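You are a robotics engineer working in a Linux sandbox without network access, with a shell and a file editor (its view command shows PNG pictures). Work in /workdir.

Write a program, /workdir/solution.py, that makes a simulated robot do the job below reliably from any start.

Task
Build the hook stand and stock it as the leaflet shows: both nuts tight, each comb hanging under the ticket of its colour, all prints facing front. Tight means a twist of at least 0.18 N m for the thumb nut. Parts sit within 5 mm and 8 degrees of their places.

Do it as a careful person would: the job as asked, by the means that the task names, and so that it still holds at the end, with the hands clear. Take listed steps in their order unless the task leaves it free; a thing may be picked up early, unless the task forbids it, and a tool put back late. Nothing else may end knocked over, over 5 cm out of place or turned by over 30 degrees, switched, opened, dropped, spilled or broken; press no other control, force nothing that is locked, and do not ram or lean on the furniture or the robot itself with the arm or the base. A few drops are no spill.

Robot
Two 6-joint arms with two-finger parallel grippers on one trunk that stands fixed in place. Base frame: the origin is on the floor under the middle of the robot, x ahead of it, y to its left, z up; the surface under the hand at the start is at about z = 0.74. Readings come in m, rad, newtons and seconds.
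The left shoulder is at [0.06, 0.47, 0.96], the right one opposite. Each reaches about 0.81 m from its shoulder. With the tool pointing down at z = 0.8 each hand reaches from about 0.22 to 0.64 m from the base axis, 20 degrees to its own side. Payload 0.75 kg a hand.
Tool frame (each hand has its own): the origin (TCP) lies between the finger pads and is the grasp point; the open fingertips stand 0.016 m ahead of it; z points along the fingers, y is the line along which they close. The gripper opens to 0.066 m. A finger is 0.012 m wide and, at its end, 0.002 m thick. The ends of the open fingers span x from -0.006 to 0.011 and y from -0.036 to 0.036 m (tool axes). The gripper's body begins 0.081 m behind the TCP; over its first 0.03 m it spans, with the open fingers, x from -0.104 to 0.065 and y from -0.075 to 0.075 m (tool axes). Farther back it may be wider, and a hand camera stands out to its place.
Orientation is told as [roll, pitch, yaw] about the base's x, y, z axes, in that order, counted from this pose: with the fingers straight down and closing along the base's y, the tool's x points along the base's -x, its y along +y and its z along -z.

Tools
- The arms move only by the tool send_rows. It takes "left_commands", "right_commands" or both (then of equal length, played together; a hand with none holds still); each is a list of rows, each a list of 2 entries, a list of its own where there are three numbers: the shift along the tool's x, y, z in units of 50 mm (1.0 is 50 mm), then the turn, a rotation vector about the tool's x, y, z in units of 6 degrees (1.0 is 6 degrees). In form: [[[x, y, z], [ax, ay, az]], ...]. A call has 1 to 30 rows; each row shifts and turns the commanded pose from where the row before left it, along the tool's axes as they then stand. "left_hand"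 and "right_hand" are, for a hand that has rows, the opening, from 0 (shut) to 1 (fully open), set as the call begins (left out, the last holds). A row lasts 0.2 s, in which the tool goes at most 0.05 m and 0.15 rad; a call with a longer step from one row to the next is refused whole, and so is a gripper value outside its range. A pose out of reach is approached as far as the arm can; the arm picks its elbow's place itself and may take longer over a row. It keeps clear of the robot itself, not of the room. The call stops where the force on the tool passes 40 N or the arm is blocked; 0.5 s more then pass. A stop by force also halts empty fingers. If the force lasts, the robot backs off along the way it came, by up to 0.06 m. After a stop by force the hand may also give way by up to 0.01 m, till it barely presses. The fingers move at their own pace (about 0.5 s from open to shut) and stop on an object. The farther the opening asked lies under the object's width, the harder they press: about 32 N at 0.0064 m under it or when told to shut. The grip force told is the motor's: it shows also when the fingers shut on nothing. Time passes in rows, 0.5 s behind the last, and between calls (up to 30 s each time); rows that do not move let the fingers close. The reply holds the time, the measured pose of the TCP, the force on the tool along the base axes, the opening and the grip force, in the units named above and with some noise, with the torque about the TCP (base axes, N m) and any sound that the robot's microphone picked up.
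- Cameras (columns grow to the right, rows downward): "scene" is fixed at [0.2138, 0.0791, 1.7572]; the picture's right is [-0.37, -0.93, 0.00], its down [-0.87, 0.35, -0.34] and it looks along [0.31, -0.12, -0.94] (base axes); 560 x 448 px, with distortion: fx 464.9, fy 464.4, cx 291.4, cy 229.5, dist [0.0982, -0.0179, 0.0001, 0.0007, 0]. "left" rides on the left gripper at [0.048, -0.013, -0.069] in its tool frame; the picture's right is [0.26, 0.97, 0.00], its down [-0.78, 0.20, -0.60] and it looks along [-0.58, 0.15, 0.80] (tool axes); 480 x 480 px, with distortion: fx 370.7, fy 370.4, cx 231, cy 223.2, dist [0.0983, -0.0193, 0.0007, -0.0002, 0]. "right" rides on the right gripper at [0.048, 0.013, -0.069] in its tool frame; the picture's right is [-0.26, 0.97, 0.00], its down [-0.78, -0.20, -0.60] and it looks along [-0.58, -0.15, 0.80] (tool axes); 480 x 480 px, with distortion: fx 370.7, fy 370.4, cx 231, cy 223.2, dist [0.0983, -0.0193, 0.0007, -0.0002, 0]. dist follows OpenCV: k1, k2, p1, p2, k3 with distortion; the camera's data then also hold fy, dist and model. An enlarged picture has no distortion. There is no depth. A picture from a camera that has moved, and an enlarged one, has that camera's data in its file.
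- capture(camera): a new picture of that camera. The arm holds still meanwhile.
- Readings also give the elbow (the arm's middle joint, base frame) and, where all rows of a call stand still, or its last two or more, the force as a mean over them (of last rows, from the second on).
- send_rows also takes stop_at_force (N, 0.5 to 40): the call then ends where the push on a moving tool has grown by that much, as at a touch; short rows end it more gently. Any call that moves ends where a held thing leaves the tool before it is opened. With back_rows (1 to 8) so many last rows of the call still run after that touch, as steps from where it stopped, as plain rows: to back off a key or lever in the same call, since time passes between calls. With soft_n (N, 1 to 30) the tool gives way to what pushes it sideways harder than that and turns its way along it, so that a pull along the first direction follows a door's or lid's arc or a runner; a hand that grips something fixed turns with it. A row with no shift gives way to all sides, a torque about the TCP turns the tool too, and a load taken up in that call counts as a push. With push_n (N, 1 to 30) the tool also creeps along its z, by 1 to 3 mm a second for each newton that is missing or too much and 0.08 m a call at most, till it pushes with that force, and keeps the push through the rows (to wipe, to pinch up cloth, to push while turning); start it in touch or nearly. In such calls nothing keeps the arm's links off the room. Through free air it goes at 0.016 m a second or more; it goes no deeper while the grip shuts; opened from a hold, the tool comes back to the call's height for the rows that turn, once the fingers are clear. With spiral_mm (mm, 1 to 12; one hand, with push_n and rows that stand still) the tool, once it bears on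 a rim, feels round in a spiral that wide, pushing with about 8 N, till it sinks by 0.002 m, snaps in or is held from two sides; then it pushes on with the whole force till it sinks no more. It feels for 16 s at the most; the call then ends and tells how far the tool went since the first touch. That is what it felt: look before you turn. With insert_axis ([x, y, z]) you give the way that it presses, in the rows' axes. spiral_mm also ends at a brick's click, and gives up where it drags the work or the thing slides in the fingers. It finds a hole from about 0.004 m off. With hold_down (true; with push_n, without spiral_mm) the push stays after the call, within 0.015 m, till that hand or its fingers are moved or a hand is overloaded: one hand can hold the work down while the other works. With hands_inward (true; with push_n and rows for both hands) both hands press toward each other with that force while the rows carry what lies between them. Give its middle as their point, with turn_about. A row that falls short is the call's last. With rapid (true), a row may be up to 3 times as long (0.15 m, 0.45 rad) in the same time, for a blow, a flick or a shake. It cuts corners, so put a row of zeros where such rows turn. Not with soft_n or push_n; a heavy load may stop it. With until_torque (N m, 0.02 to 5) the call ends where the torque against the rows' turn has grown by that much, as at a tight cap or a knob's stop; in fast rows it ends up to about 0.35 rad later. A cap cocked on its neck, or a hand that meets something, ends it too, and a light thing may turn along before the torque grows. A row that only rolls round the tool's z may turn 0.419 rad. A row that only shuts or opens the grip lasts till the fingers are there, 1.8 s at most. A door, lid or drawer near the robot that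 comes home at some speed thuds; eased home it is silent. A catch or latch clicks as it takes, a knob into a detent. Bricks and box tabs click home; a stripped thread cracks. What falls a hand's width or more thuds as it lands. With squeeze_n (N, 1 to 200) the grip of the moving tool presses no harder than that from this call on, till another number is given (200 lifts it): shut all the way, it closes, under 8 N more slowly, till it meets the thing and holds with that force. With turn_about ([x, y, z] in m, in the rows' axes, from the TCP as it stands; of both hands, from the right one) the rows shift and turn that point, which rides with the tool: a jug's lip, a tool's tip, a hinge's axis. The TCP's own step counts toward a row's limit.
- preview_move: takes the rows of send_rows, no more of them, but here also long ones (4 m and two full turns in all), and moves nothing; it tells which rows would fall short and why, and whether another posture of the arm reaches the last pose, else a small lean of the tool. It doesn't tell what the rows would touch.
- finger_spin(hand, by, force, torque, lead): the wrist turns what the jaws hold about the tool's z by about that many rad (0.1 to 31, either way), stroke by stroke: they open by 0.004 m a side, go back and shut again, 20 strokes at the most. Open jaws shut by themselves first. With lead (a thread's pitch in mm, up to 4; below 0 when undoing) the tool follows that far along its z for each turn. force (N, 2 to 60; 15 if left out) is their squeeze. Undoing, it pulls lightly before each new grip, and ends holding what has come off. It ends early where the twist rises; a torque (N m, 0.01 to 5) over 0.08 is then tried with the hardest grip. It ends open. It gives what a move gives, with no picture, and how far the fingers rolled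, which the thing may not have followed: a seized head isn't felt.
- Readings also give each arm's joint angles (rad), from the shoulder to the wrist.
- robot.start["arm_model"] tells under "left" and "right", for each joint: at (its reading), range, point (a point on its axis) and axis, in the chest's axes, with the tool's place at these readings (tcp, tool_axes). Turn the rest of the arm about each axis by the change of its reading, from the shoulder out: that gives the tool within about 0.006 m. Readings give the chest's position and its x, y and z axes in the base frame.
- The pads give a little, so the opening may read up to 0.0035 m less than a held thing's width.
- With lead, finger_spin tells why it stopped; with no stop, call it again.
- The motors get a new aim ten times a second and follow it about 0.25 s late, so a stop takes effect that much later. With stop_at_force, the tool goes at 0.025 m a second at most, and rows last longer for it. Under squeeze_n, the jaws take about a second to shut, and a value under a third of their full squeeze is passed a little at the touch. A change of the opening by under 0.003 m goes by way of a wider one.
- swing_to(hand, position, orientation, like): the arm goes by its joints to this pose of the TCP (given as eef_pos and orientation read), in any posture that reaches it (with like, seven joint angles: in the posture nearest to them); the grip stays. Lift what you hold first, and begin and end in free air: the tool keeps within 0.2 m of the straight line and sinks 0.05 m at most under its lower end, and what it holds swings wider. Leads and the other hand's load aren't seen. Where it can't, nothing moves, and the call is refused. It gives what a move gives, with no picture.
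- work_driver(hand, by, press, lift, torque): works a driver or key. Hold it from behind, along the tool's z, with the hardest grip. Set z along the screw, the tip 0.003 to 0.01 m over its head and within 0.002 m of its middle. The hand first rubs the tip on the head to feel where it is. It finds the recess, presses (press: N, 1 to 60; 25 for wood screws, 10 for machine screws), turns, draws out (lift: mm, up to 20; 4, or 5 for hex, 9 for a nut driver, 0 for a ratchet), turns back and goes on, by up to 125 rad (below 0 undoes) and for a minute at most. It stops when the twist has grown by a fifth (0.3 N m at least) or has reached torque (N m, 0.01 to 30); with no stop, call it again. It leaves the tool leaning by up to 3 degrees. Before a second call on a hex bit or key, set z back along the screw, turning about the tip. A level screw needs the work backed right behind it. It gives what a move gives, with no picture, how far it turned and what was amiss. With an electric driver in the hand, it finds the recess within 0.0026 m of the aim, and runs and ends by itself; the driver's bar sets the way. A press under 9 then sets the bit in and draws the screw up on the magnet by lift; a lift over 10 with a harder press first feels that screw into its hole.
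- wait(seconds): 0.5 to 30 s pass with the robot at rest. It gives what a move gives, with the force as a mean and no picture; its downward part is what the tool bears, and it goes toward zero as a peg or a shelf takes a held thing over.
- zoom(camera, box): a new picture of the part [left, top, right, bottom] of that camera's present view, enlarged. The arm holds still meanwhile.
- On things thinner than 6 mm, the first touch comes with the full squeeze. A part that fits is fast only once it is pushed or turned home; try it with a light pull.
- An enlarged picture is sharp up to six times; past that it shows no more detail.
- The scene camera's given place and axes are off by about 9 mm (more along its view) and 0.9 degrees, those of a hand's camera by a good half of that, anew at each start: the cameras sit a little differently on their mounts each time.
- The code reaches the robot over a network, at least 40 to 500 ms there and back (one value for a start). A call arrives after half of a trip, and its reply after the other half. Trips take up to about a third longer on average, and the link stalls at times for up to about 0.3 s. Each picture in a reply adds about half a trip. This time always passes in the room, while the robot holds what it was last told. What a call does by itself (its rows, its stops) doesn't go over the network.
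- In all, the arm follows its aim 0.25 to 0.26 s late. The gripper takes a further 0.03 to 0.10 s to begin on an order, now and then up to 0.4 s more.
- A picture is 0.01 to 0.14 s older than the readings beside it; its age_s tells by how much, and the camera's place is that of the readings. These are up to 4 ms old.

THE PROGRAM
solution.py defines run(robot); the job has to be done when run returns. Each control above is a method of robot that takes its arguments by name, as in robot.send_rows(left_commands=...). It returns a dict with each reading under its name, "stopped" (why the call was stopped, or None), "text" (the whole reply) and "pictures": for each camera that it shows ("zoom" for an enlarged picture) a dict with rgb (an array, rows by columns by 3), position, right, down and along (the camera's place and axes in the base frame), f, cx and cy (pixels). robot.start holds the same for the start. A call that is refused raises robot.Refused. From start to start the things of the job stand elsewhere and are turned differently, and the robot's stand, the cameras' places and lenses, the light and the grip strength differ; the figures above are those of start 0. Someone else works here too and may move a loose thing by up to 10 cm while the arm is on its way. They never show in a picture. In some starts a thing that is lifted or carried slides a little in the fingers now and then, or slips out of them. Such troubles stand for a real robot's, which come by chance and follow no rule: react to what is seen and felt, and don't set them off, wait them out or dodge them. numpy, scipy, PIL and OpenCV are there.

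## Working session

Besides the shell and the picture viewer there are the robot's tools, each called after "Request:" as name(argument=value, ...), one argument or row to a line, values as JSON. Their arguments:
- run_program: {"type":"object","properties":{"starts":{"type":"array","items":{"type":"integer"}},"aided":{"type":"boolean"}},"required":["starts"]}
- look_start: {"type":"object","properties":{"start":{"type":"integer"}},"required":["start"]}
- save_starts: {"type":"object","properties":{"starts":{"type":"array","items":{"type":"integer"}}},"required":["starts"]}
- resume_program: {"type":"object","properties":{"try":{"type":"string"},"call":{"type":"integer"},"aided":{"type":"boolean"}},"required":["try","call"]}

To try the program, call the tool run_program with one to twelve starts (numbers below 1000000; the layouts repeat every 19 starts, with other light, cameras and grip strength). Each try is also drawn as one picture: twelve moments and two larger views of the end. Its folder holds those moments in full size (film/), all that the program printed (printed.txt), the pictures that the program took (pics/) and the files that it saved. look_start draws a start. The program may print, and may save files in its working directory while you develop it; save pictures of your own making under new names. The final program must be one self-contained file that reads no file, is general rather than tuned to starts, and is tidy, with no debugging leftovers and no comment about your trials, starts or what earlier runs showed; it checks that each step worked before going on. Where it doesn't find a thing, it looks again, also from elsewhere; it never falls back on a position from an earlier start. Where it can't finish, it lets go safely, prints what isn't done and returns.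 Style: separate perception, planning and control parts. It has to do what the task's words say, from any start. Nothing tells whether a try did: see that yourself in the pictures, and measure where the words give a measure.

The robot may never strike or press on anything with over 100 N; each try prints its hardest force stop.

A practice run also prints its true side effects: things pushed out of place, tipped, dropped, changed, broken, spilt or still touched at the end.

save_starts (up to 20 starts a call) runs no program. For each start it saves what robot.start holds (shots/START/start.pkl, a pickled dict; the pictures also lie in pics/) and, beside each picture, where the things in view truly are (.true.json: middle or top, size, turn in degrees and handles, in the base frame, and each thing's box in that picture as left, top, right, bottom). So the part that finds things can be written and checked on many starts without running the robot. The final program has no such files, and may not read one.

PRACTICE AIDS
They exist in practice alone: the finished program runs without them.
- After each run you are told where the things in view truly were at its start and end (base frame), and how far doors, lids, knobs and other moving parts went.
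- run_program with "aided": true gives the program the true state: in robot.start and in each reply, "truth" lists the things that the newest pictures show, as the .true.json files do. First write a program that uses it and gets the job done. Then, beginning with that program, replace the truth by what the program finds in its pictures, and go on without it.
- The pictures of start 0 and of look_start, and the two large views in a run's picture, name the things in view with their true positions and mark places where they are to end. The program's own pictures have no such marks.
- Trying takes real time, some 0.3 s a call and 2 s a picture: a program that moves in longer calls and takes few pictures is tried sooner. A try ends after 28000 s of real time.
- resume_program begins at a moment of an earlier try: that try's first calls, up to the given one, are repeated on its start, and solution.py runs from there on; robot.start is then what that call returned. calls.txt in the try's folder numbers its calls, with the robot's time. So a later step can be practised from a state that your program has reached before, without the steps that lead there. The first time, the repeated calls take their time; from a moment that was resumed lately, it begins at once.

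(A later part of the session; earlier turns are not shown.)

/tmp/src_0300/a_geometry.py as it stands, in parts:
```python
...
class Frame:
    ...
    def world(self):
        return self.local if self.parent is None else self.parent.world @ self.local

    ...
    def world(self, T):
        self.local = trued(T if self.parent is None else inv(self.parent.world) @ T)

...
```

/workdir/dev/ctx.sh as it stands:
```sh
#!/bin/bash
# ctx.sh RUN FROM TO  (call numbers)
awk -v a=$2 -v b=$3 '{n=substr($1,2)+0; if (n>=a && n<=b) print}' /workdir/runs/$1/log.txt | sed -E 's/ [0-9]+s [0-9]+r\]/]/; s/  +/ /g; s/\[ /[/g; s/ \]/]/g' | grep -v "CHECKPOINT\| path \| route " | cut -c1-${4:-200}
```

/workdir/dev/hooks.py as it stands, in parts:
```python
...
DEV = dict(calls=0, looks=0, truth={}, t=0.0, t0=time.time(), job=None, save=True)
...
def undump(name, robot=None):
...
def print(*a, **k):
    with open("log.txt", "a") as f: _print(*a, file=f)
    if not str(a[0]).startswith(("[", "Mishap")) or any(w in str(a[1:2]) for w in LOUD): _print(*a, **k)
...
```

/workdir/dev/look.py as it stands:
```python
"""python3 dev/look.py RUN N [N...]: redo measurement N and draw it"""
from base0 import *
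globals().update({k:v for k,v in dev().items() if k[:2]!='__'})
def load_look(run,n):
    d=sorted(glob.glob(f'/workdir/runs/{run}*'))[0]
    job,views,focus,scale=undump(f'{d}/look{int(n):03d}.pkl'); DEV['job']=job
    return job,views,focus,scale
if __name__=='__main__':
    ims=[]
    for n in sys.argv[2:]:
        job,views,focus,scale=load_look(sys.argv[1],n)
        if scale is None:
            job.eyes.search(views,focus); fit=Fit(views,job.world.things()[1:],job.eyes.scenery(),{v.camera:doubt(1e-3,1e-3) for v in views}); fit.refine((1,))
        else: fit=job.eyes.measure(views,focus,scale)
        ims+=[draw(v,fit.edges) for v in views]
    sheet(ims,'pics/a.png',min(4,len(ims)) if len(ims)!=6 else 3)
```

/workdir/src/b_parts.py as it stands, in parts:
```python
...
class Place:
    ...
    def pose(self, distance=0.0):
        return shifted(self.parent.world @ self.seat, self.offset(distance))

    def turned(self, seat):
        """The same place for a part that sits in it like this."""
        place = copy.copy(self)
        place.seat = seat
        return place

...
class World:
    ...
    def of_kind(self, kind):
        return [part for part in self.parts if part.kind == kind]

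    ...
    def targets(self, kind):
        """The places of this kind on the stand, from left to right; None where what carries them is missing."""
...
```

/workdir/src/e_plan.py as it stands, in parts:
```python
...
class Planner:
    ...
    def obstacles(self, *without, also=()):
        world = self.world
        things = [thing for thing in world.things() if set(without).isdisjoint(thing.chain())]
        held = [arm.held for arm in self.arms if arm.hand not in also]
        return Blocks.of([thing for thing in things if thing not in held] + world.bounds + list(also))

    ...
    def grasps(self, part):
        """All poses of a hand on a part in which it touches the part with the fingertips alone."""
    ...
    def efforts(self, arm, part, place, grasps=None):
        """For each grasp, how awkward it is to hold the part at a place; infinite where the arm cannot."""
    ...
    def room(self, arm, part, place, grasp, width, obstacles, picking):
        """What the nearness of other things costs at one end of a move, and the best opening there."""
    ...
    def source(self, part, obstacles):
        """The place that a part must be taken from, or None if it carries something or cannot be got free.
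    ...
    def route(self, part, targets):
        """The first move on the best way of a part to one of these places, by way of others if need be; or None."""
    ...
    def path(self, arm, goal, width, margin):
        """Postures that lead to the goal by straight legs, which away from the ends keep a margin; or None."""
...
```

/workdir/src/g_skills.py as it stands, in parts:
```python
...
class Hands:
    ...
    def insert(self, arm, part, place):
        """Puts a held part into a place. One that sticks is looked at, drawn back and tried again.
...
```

Request:
run_program(
  starts=[235,238,242,244],
  aided=true,
)

```text
start 235: the program ran to its end; ended at 2084 s after 1235 calls; force stops 0; side effects: none; picture: runs/052_start235/film.png
truly, at the start (base frame, m): hook stand base middle [0.562, 0.025, 0.762], turned 93.0 degrees; upright middle [0.605, 0.245, 0.829], turned -90.0 degrees; upright middle [0.605, 0.305, 0.829], turned -90.0 degrees; dotted back panel middle [0.47, 0.38, 0.812], turned 0.0 degrees; hook bar middle [0.453, -0.015, 0.751], turned -91.0 degrees; display hook middle [0.384, -0.233, 0.779], turned -90.0 degrees; green comb middle [0.597, -0.335, 0.801], turned -90.0 degrees; green ticket middle [0.415, 0.24, 0.766], turned -90.0 degrees; display hook middle [0.384, -0.285, 0.779], turned -90.0 degrees; pink comb middle [0.517, -0.255, 0.801], turned -90.0 degrees; pink ticket middle [0.495, 0.24, 0.766], turned -90.0 degrees; display hook middle [0.384, -0.337, 0.779], turned -90.0 degrees; orange comb middle [0.597, -0.255, 0.801], turned -90.0 degrees; orange ticket middle [0.415, 0.31, 0.766], turned -90.0 degrees; display hook middle [0.384, -0.389, 0.779], turned -90.0 degrees; purple comb middle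 [0.517, -0.335, 0.801], turned -90.0 degrees
truly, at the end (base frame, m): hook stand base middle [0.381, 0.01, 0.762], turned -91.0 degrees; upright middle [0.422, -0.14, 0.837], turned 178.0 degrees; upright middle [0.425, 0.16, 0.837], turned 178.0 degrees; dotted back panel middle [0.423, 0.01, 0.82], turned -91.0 degrees; hook bar middle [0.424, 0.01, 0.9], turned -91.0 degrees; display hook middle [0.387, -0.093, 0.902], turned -91.0 degrees; green comb middle [0.372, 0.111, 0.854], turned -91.0 degrees; green ticket middle [0.422, 0.11, 0.933], turned -91.0 degrees; display hook middle [0.387, -0.023, 0.902], turned -91.0 degrees; pink comb middle [0.373, 0.044, 0.854], turned -92.0 degrees; pink ticket middle [0.422, 0.043, 0.933], turned -91.0 degrees; display hook middle [0.389, 0.111, 0.902], turned -91.0 degrees; orange comb middle [0.371, -0.023, 0.854], turned -91.0 degrees; orange ticket middle [0.421, -0.024, 0.933], turned -91.0 degrees; display hook middle [0.388, 0.044, 0.902], turned -91.0 degrees; purple comb middle [0.372, -0.093, 0.854], turned -91.0 degrees
[121 208s 235r] TROUBLE Trouble('the right arm was stopped: stopped in row 7 (right hand): the held thing left the tool; the commanded pose is now the measured one') ['travel:2367', 'go:2364', 'follow:2282', 'send:2232']
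[354 551s 571r] TROUBLE Missing('the upright is not where it should be') ['carry:2891', 'carry:2729', 'pick:2450', 'undock:2462']
The stand is built and stocked.
TRUE base [0.381, 0.01, 0.762] -91.0 upright: 41,151,97 y269 t0; 44,-149,97 y269 t0 | panel: 42,1,80 y0 t0 | bar: 43,1,160 y0 t0 | hook: 6,101,162 y0 t2; 6,34,162 y0 t2; 7,-33,162 y0 t2; 8,-103,162 y0 t2 | comb: g-11,101,114 y0 t2; p-9,34,114 y-1 t3; o-9,-33,114 y0 t3; p-7,-103,114 y0 t2 | ticket: g39,101,193 y0 t7; p40,34,193 y0 t6; o41,-33,193 y0 t5
real 2212 cpu 625

start 238: the program ran to its end; ended at 2256 s after 1377 calls; force stops 2, the hardest at 40 N; side effects: none; picture: runs/052_start238/film.png
truly, at the start (base frame, m): hook stand base middle [0.549, 0.094, 0.762], turned 87.0 degrees; upright middle [0.605, 0.345, 0.829], turned -90.0 degrees; upright middle [0.605, 0.405, 0.829], turned -90.0 degrees; dotted back panel middle [0.47, 0.48, 0.812], turned 0.0 degrees; hook bar middle [0.411, 0.098, 0.751], turned -100.0 degrees; display hook middle [0.384, -0.133, 0.779], turned -90.0 degrees; green comb middle [0.597, -0.235, 0.801], turned -90.0 degrees; green ticket middle [0.415, 0.34, 0.766], turned -90.0 degrees; display hook middle [0.384, -0.185, 0.779], turned -90.0 degrees; pink comb middle [0.517, -0.155, 0.801], turned -90.0 degrees; pink ticket middle [0.495, 0.34, 0.766], turned -90.0 degrees; display hook middle [0.384, -0.237, 0.779], turned -90.0 degrees; orange comb middle [0.597, -0.155, 0.801], turned -90.0 degrees; orange ticket middle [0.415, 0.41, 0.766], turned -90.0 degrees; display hook middle [0.384, -0.289, 0.779], turned -90.0 degrees; purple comb middle [0.517, -0.235, 0.801], turned -90.0 degrees
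truly, at the end (base frame, m): hook stand base middle [0.366, 0.075, 0.762], turned -90.0 degrees; upright middle [0.407, 0.225, 0.837], turned 90.0 degrees; upright middle [0.409, -0.074, 0.837], turned -90.0 degrees; dotted back panel middle [0.405, 0.075, 0.82], turned -90.0 degrees; hook bar middle [0.408, 0.076, 0.9], turned -89.0 degrees; display hook middle [0.372, -0.028, 0.902], turned -89.0 degrees; green comb middle [0.353, 0.176, 0.854], turned -90.0 degrees; green ticket middle [0.404, 0.176, 0.933], turned -89.0 degrees; display hook middle [0.37, 0.176, 0.902], turned -89.0 degrees; pink comb middle [0.356, 0.108, 0.854], turned -90.0 degrees; pink ticket middle [0.405, 0.108, 0.933], turned -89.0 degrees; display hook middle [0.371, 0.108, 0.902], turned -89.0 degrees; orange comb middle [0.356, 0.04, 0.854], turned -89.0 degrees; orange ticket middle [0.406, 0.04, 0.933], turned -89.0 degrees; display hook middle [0.372, 0.04, 0.902], turned -89.0 degrees; purple comb middle [0.36, -0.028, 0.854], turned -89.0 degrees
[1042 1736s 1785r] TROUBLE Moved('the purple comb lies otherwise than thought') ['carry:2729', 'pick:2447', 'grip:2402', 'approach:2391']
[1046 1742s 1789r] TROUBLE Moved('the purple comb lies otherwise than thought') ['carry:2729', 'pick:2447', 'grip:2402', 'approach:2391']
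[1052 1749s 1797r] TROUBLE Moved('the purple comb lies otherwise than thought') ['carry:2729', 'pick:2447', 'grip:2402', 'approach:2391']
[1056 1754s 1801r] TROUBLE Moved('the purple comb lies otherwise than thought') ['carry:2729', 'pick:2447', 'grip:2402', 'approach:2391']
[1068 1770s 1815r] TROUBLE Trouble('the right arm was stopped: stopped in row 1 (right hand): the force on the tool passed its limit at 40 N (the readings are from after the stop); the commanded pose is now the measured one') ['travel:2367', 'go:2364', 'follow:2282', 'send:2232']
The stand is built and stocked.
TRUE base [0.366, 0.075, 0.762] -90.0 upright: 41,150,97 y180 t0; 43,-149,97 y0 t0 | panel: 39,0,80 y0 t3 | bar: 42,1,160 y1 t0 | hook: 4,101,162 y1 t2; 5,33,162 y1 t2; 6,-35,162 y1 t2; 6,-103,162 y1 t2 | comb: g-13,101,114 y0 t2; p-10,33,114 y0 t2; o-10,-35,114 y1 t2; p-6,-103,114 y1 t3 | ticket: g38,101,193 y1 t4; p39,33,193 y1 t7; o40,-35,193 y1 t5
real 2338 cpu 693

start 242: the program ran to its end; ended at 366 s after 177 calls; force stops 0; side effects: none; picture: runs/052_start242/film.png
truly, at the start (base frame, m): hook stand base middle [0.518, 0.08, 0.762], turned 88.0 degrees; upright middle [0.605, 0.345, 0.829], turned -90.0 degrees; upright middle [0.605, 0.405, 0.829], turned -90.0 degrees; dotted back panel middle [0.47, 0.48, 0.812], turned 0.0 degrees; hook bar middle [0.292, 0.094, 0.751], turned 90.0 degrees; display hook middle [0.384, -0.133, 0.779], turned -90.0 degrees; green comb middle [0.597, -0.235, 0.801], turned -90.0 degrees; green ticket middle [0.415, 0.34, 0.766], turned -90.0 degrees; display hook middle [0.384, -0.185, 0.779], turned -90.0 degrees; pink comb middle [0.517, -0.155, 0.801], turned -90.0 degrees; pink ticket middle [0.495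, 0.34, 0.766], turned -90.0 degrees; display hook middle [0.384, -0.237, 0.779], turned -90.0 degrees; orange comb middle [0.597, -0.155, 0.801], turned -90.0 degrees; orange ticket middle [0.415, 0.41, 0.766], turned -90.0 degrees; display hook middle [0.384, -0.289, 0.779], turned -90.0 degrees; purple comb middle [0.517, -0.235, 0.801], turned -90.0 degrees
truly, at the end (base frame, m): hook stand base middle [0.518, 0.08, 0.762], turned 88.0 degrees; upright middle [0.605, 0.345, 0.829], turned -90.0 degrees; upright middle [0.605, 0.405, 0.829], turned -90.0 degrees; dotted back panel middle [0.47, 0.48, 0.812], turned 0.0 degrees; hook bar middle [0.292, 0.094, 0.751], turned 90.0 degrees; display hook middle [0.384, -0.133, 0.779], turned -90.0 degrees; green comb middle [0.597, -0.235, 0.801], turned -90.0 degrees; green ticket middle [0.415, 0.34, 0.766], turned -90.0 degrees; display hook middle [0.384, -0.185, 0.779], turned -90.0 degrees; pink comb middle [0.517, -0.155, 0.801], turned -90.0 degrees; pink ticket middle [0.495, 0.34, 0.766], turned -90.0 degrees; display hook middle [0.384, -0.237, 0.779], turned -90.0 degrees; orange comb middle [0.597, -0.155, 0.801], turned -90.0 degrees; orange ticket middle [0.415, 0.41, 0.766], turned -90.0 degrees; display hook middle [0.384, -0.289, 0.779], turned -90.0 degrees; purple comb middle [0.517, -0.235, 0.801], turned -90.0 degrees
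[107 199s 243r] TROUBLE Trouble("the bar cannot be put out of the base's way") ['stepping:3258', 'advance:2945', 'move_base:2880', 'clearing:1764']
[114 199s 269r] TROUBLE Trouble("the bar cannot be put out of the base's way") ['stepping:3258', 'advance:2945', 'move_base:2880', 'clearing:1764']
[121 199s 298r] TROUBLE Trouble("the bar cannot be put out of the base's way") ['stepping:3258', 'advance:2945', 'move_base:2880', 'clearing:1764']
[128 199s 326r] TROUBLE Trouble("the bar cannot be put out of the base's way") ['stepping:3258', 'advance:2945', 'move_base:2880', 'clearing:1764']
[135 199s 355r] TROUBLE Trouble("the bar cannot be put out of the base's way") ['stepping:3258', 'advance:2945', 'move_base:2880', 'clearing:1764']
[142 199s 382r] TROUBLE Trouble("the bar cannot be put out of the base's way") ['stepping:3258', 'advance:2945', 'move_base:2880', 'clearing:1764']
[149 199s 411r] TROUBLE Trouble("the bar cannot be put out of the base's way") ['stepping:3258', 'advance:2945', 'move_base:2880', 'clearing:1764']
[156 199s 436r] TROUBLE Trouble("the bar cannot be put out of the base's way") ['stepping:3258', 'advance:2945', 'move_base:2880', 'clearing:1764']
[163 199s 465r] TROUBLE Trouble("the bar cannot be put out of the base's way") ['stepping:3258', 'advance:2945', 'move_base:2880', 'clearing:1764']
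[170 199s 492r] TROUBLE Trouble("the bar cannot be put out of the base's way") ['stepping:3258', 'advance:2945', 'move_base:2880', 'clearing:1764']
Not in place: upright, upright, panel, bar, nut, nut, hook, hook, hook, hook, comb, comb, comb, comb, ticket, ticket, ticket, ticket, sign.
TRUE base [0.518, 0.08, 0.762] 88.0 upright: -78,-268,89 y182 t0; -76,-328,89 y182 t0 | panel: 62,-398,72 y-88 t0 | bar: 226,-6,11 y2 t0 | hook: 121,373,39 y182 t0; 123,321,39 y182 t0; 125,270,39 y182 t0; 126,218,39 y182 t0 | comb: p-10,315,61 y182 t2; g-90,312,61 y182 t2; p-7,235,61 y182 t2; o-87,232,61 y182 t2 | ticket: g112,-256,26 y182 t0; p32,-259,26 y182 t0; o114,-326,26 y182 t0
real 500 cpu 238

start 244: the program ran to its end; ended at 888 s after 564 calls; force stops 0; side effects: none; picture: runs/052_start244/film.png
truly, at the start (base frame, m): hook stand base middle [0.591, -0.103, 0.762], turned -92.0 degrees; upright middle [0.605, 0.145, 0.829], turned -90.0 degrees; upright middle [0.605, 0.205, 0.829], turned -90.0 degrees; dotted back panel middle [0.47, 0.28, 0.812], turned 0.0 degrees; hook bar middle [0.425, -0.1, 0.751], turned -92.0 degrees; display hook middle [0.384, -0.333, 0.779], turned -90.0 degrees; green comb middle [0.597, -0.435, 0.801], turned -90.0 degrees; green ticket middle [0.415, 0.14, 0.766], turned -90.0 degrees; display hook middle [0.384, -0.385, 0.779], turned -90.0 degrees; pink comb middle [0.517, -0.355, 0.801], turned -90.0 degrees; pink ticket middle [0.495, 0.14, 0.766], turned -90.0 degrees; display hook middle [0.405, -0.442, 0.774], turned 77.0 degrees; orange comb middle [0.597, -0.355, 0.801], turned -90.0 degrees; orange ticket middle [0.415, 0.21, 0.766], turned -90.0 degrees; display hook middle [0.384, -0.489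, 0.779], turned -90.0 degrees; purple comb middle [0.517, -0.435, 0.801], turned -90.0 degrees
truly, at the end (base frame, m): hook stand base middle [0.382, -0.086, 0.762], turned -90.0 degrees; upright middle [0.425, 0.064, 0.837], turned -90.0 degrees; upright middle [0.424, -0.236, 0.837], turned -90.0 degrees; dotted back panel middle [0.428, -0.086, 0.82], turned -90.0 degrees; hook bar middle [0.424, -0.087, 0.901], turned -90.0 degrees; display hook middle [0.384, -0.333, 0.779], turned -90.0 degrees; green comb middle [0.597, -0.435, 0.801], turned -90.0 degrees; green ticket middle [0.415, 0.14, 0.766], turned -90.0 degrees; display hook middle [0.384, -0.385, 0.779], turned -90.0 degrees; pink comb middle [0.517, -0.355, 0.801], turned -90.0 degrees; pink ticket middle [0.495, 0.14, 0.766], turned -90.0 degrees; display hook middle [0.405, -0.442, 0.774], turned 77.0 degrees; orange comb middle [0.597, -0.355, 0.801], turned -90.0 degrees; orange ticket middle [0.415, 0.21, 0.766], turned -90.0 degrees; display hook middle [0.384, -0.489, 0.779], turned -90.0 degrees; purple comb middle [0.517, -0.435, 0.801], turned -90.0 degrees
[41 133s 167r] TROUBLE Missing('the nut is not where it should be') ['carry:2729', 'pick:2447', 'grip:2402', 'approach:2388']
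[491 761s 788r] TROUBLE Trouble('no nut can be brought to its place') ['work:2968', 'stepping:3258', 'advance:2947', 'fill:2914']
[501 799s 813r] TROUBLE Trouble('no nut can be brought to its place') ['work:2968', 'stepping:3258', 'advance:2947', 'fill:2914']
[508 799s 829r] TROUBLE Trouble('no nut can be brought to its place') ['work:2968', 'stepping:3258', 'advance:2947', 'fill:2914']
[515 799s 847r] TROUBLE Trouble('no nut can be brought to its place') ['work:2968', 'stepping:3258', 'advance:2947', 'fill:2914']
[522 799s 863r] TROUBLE Trouble('no nut can be brought to its place') ['work:2968', 'stepping:3258', 'advance:2947', 'fill:2914']
[529 799s 879r] TROUBLE Trouble('no nut can be brought to its place') ['work:2968', 'stepping:3258', 'advance:2947', 'fill:2914']
[536 799s 895r] TROUBLE Trouble('no nut can be brought to its place') ['work:2968', 'stepping:3258', 'advance:2947', 'fill:2914']
[543 799s 910r] TROUBLE Trouble('no nut can be brought to its place') ['work:2968', 'stepping:3258', 'advance:2947', 'fill:2914']
[550 799s 925r] TROUBLE Trouble('no nut can be brought to its place') ['work:2968', 'stepping:3258', 'advance:2947', 'fill:2914']
[557 799s 941r] TROUBLE Trouble('no nut can be brought to its place') ['work:2968', 'stepping:3258', 'advance:2947', 'fill:2914']
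Not in place: nut, nut, hook, hook, hook, hook, comb, comb, comb, comb, ticket, ticket, ticket, ticket, sign.
TRUE base [0.382, -0.086, 0.762] -90.0 upright: 43,150,97 y0 t0; 42,-150,97 y0 t0 | panel: 46,0,80 y0 t3 | bar: 42,-1,161 y0 t0 | hook: 2,-247,39 y0 t0; 2,-299,39 y0 t0; 23,-356,34 y167 t25; 2,-403,39 y0 t0 | comb: o215,-269,61 y0 t2; p135,-269,61 y0 t2; g215,-349,61 y0 t2; p135,-349,61 y0 t2 | ticket: o33,296,26 y0 t0; g33,226,26 y0 t0; p113,226,26 y0 t0
real 947 cpu 321
```

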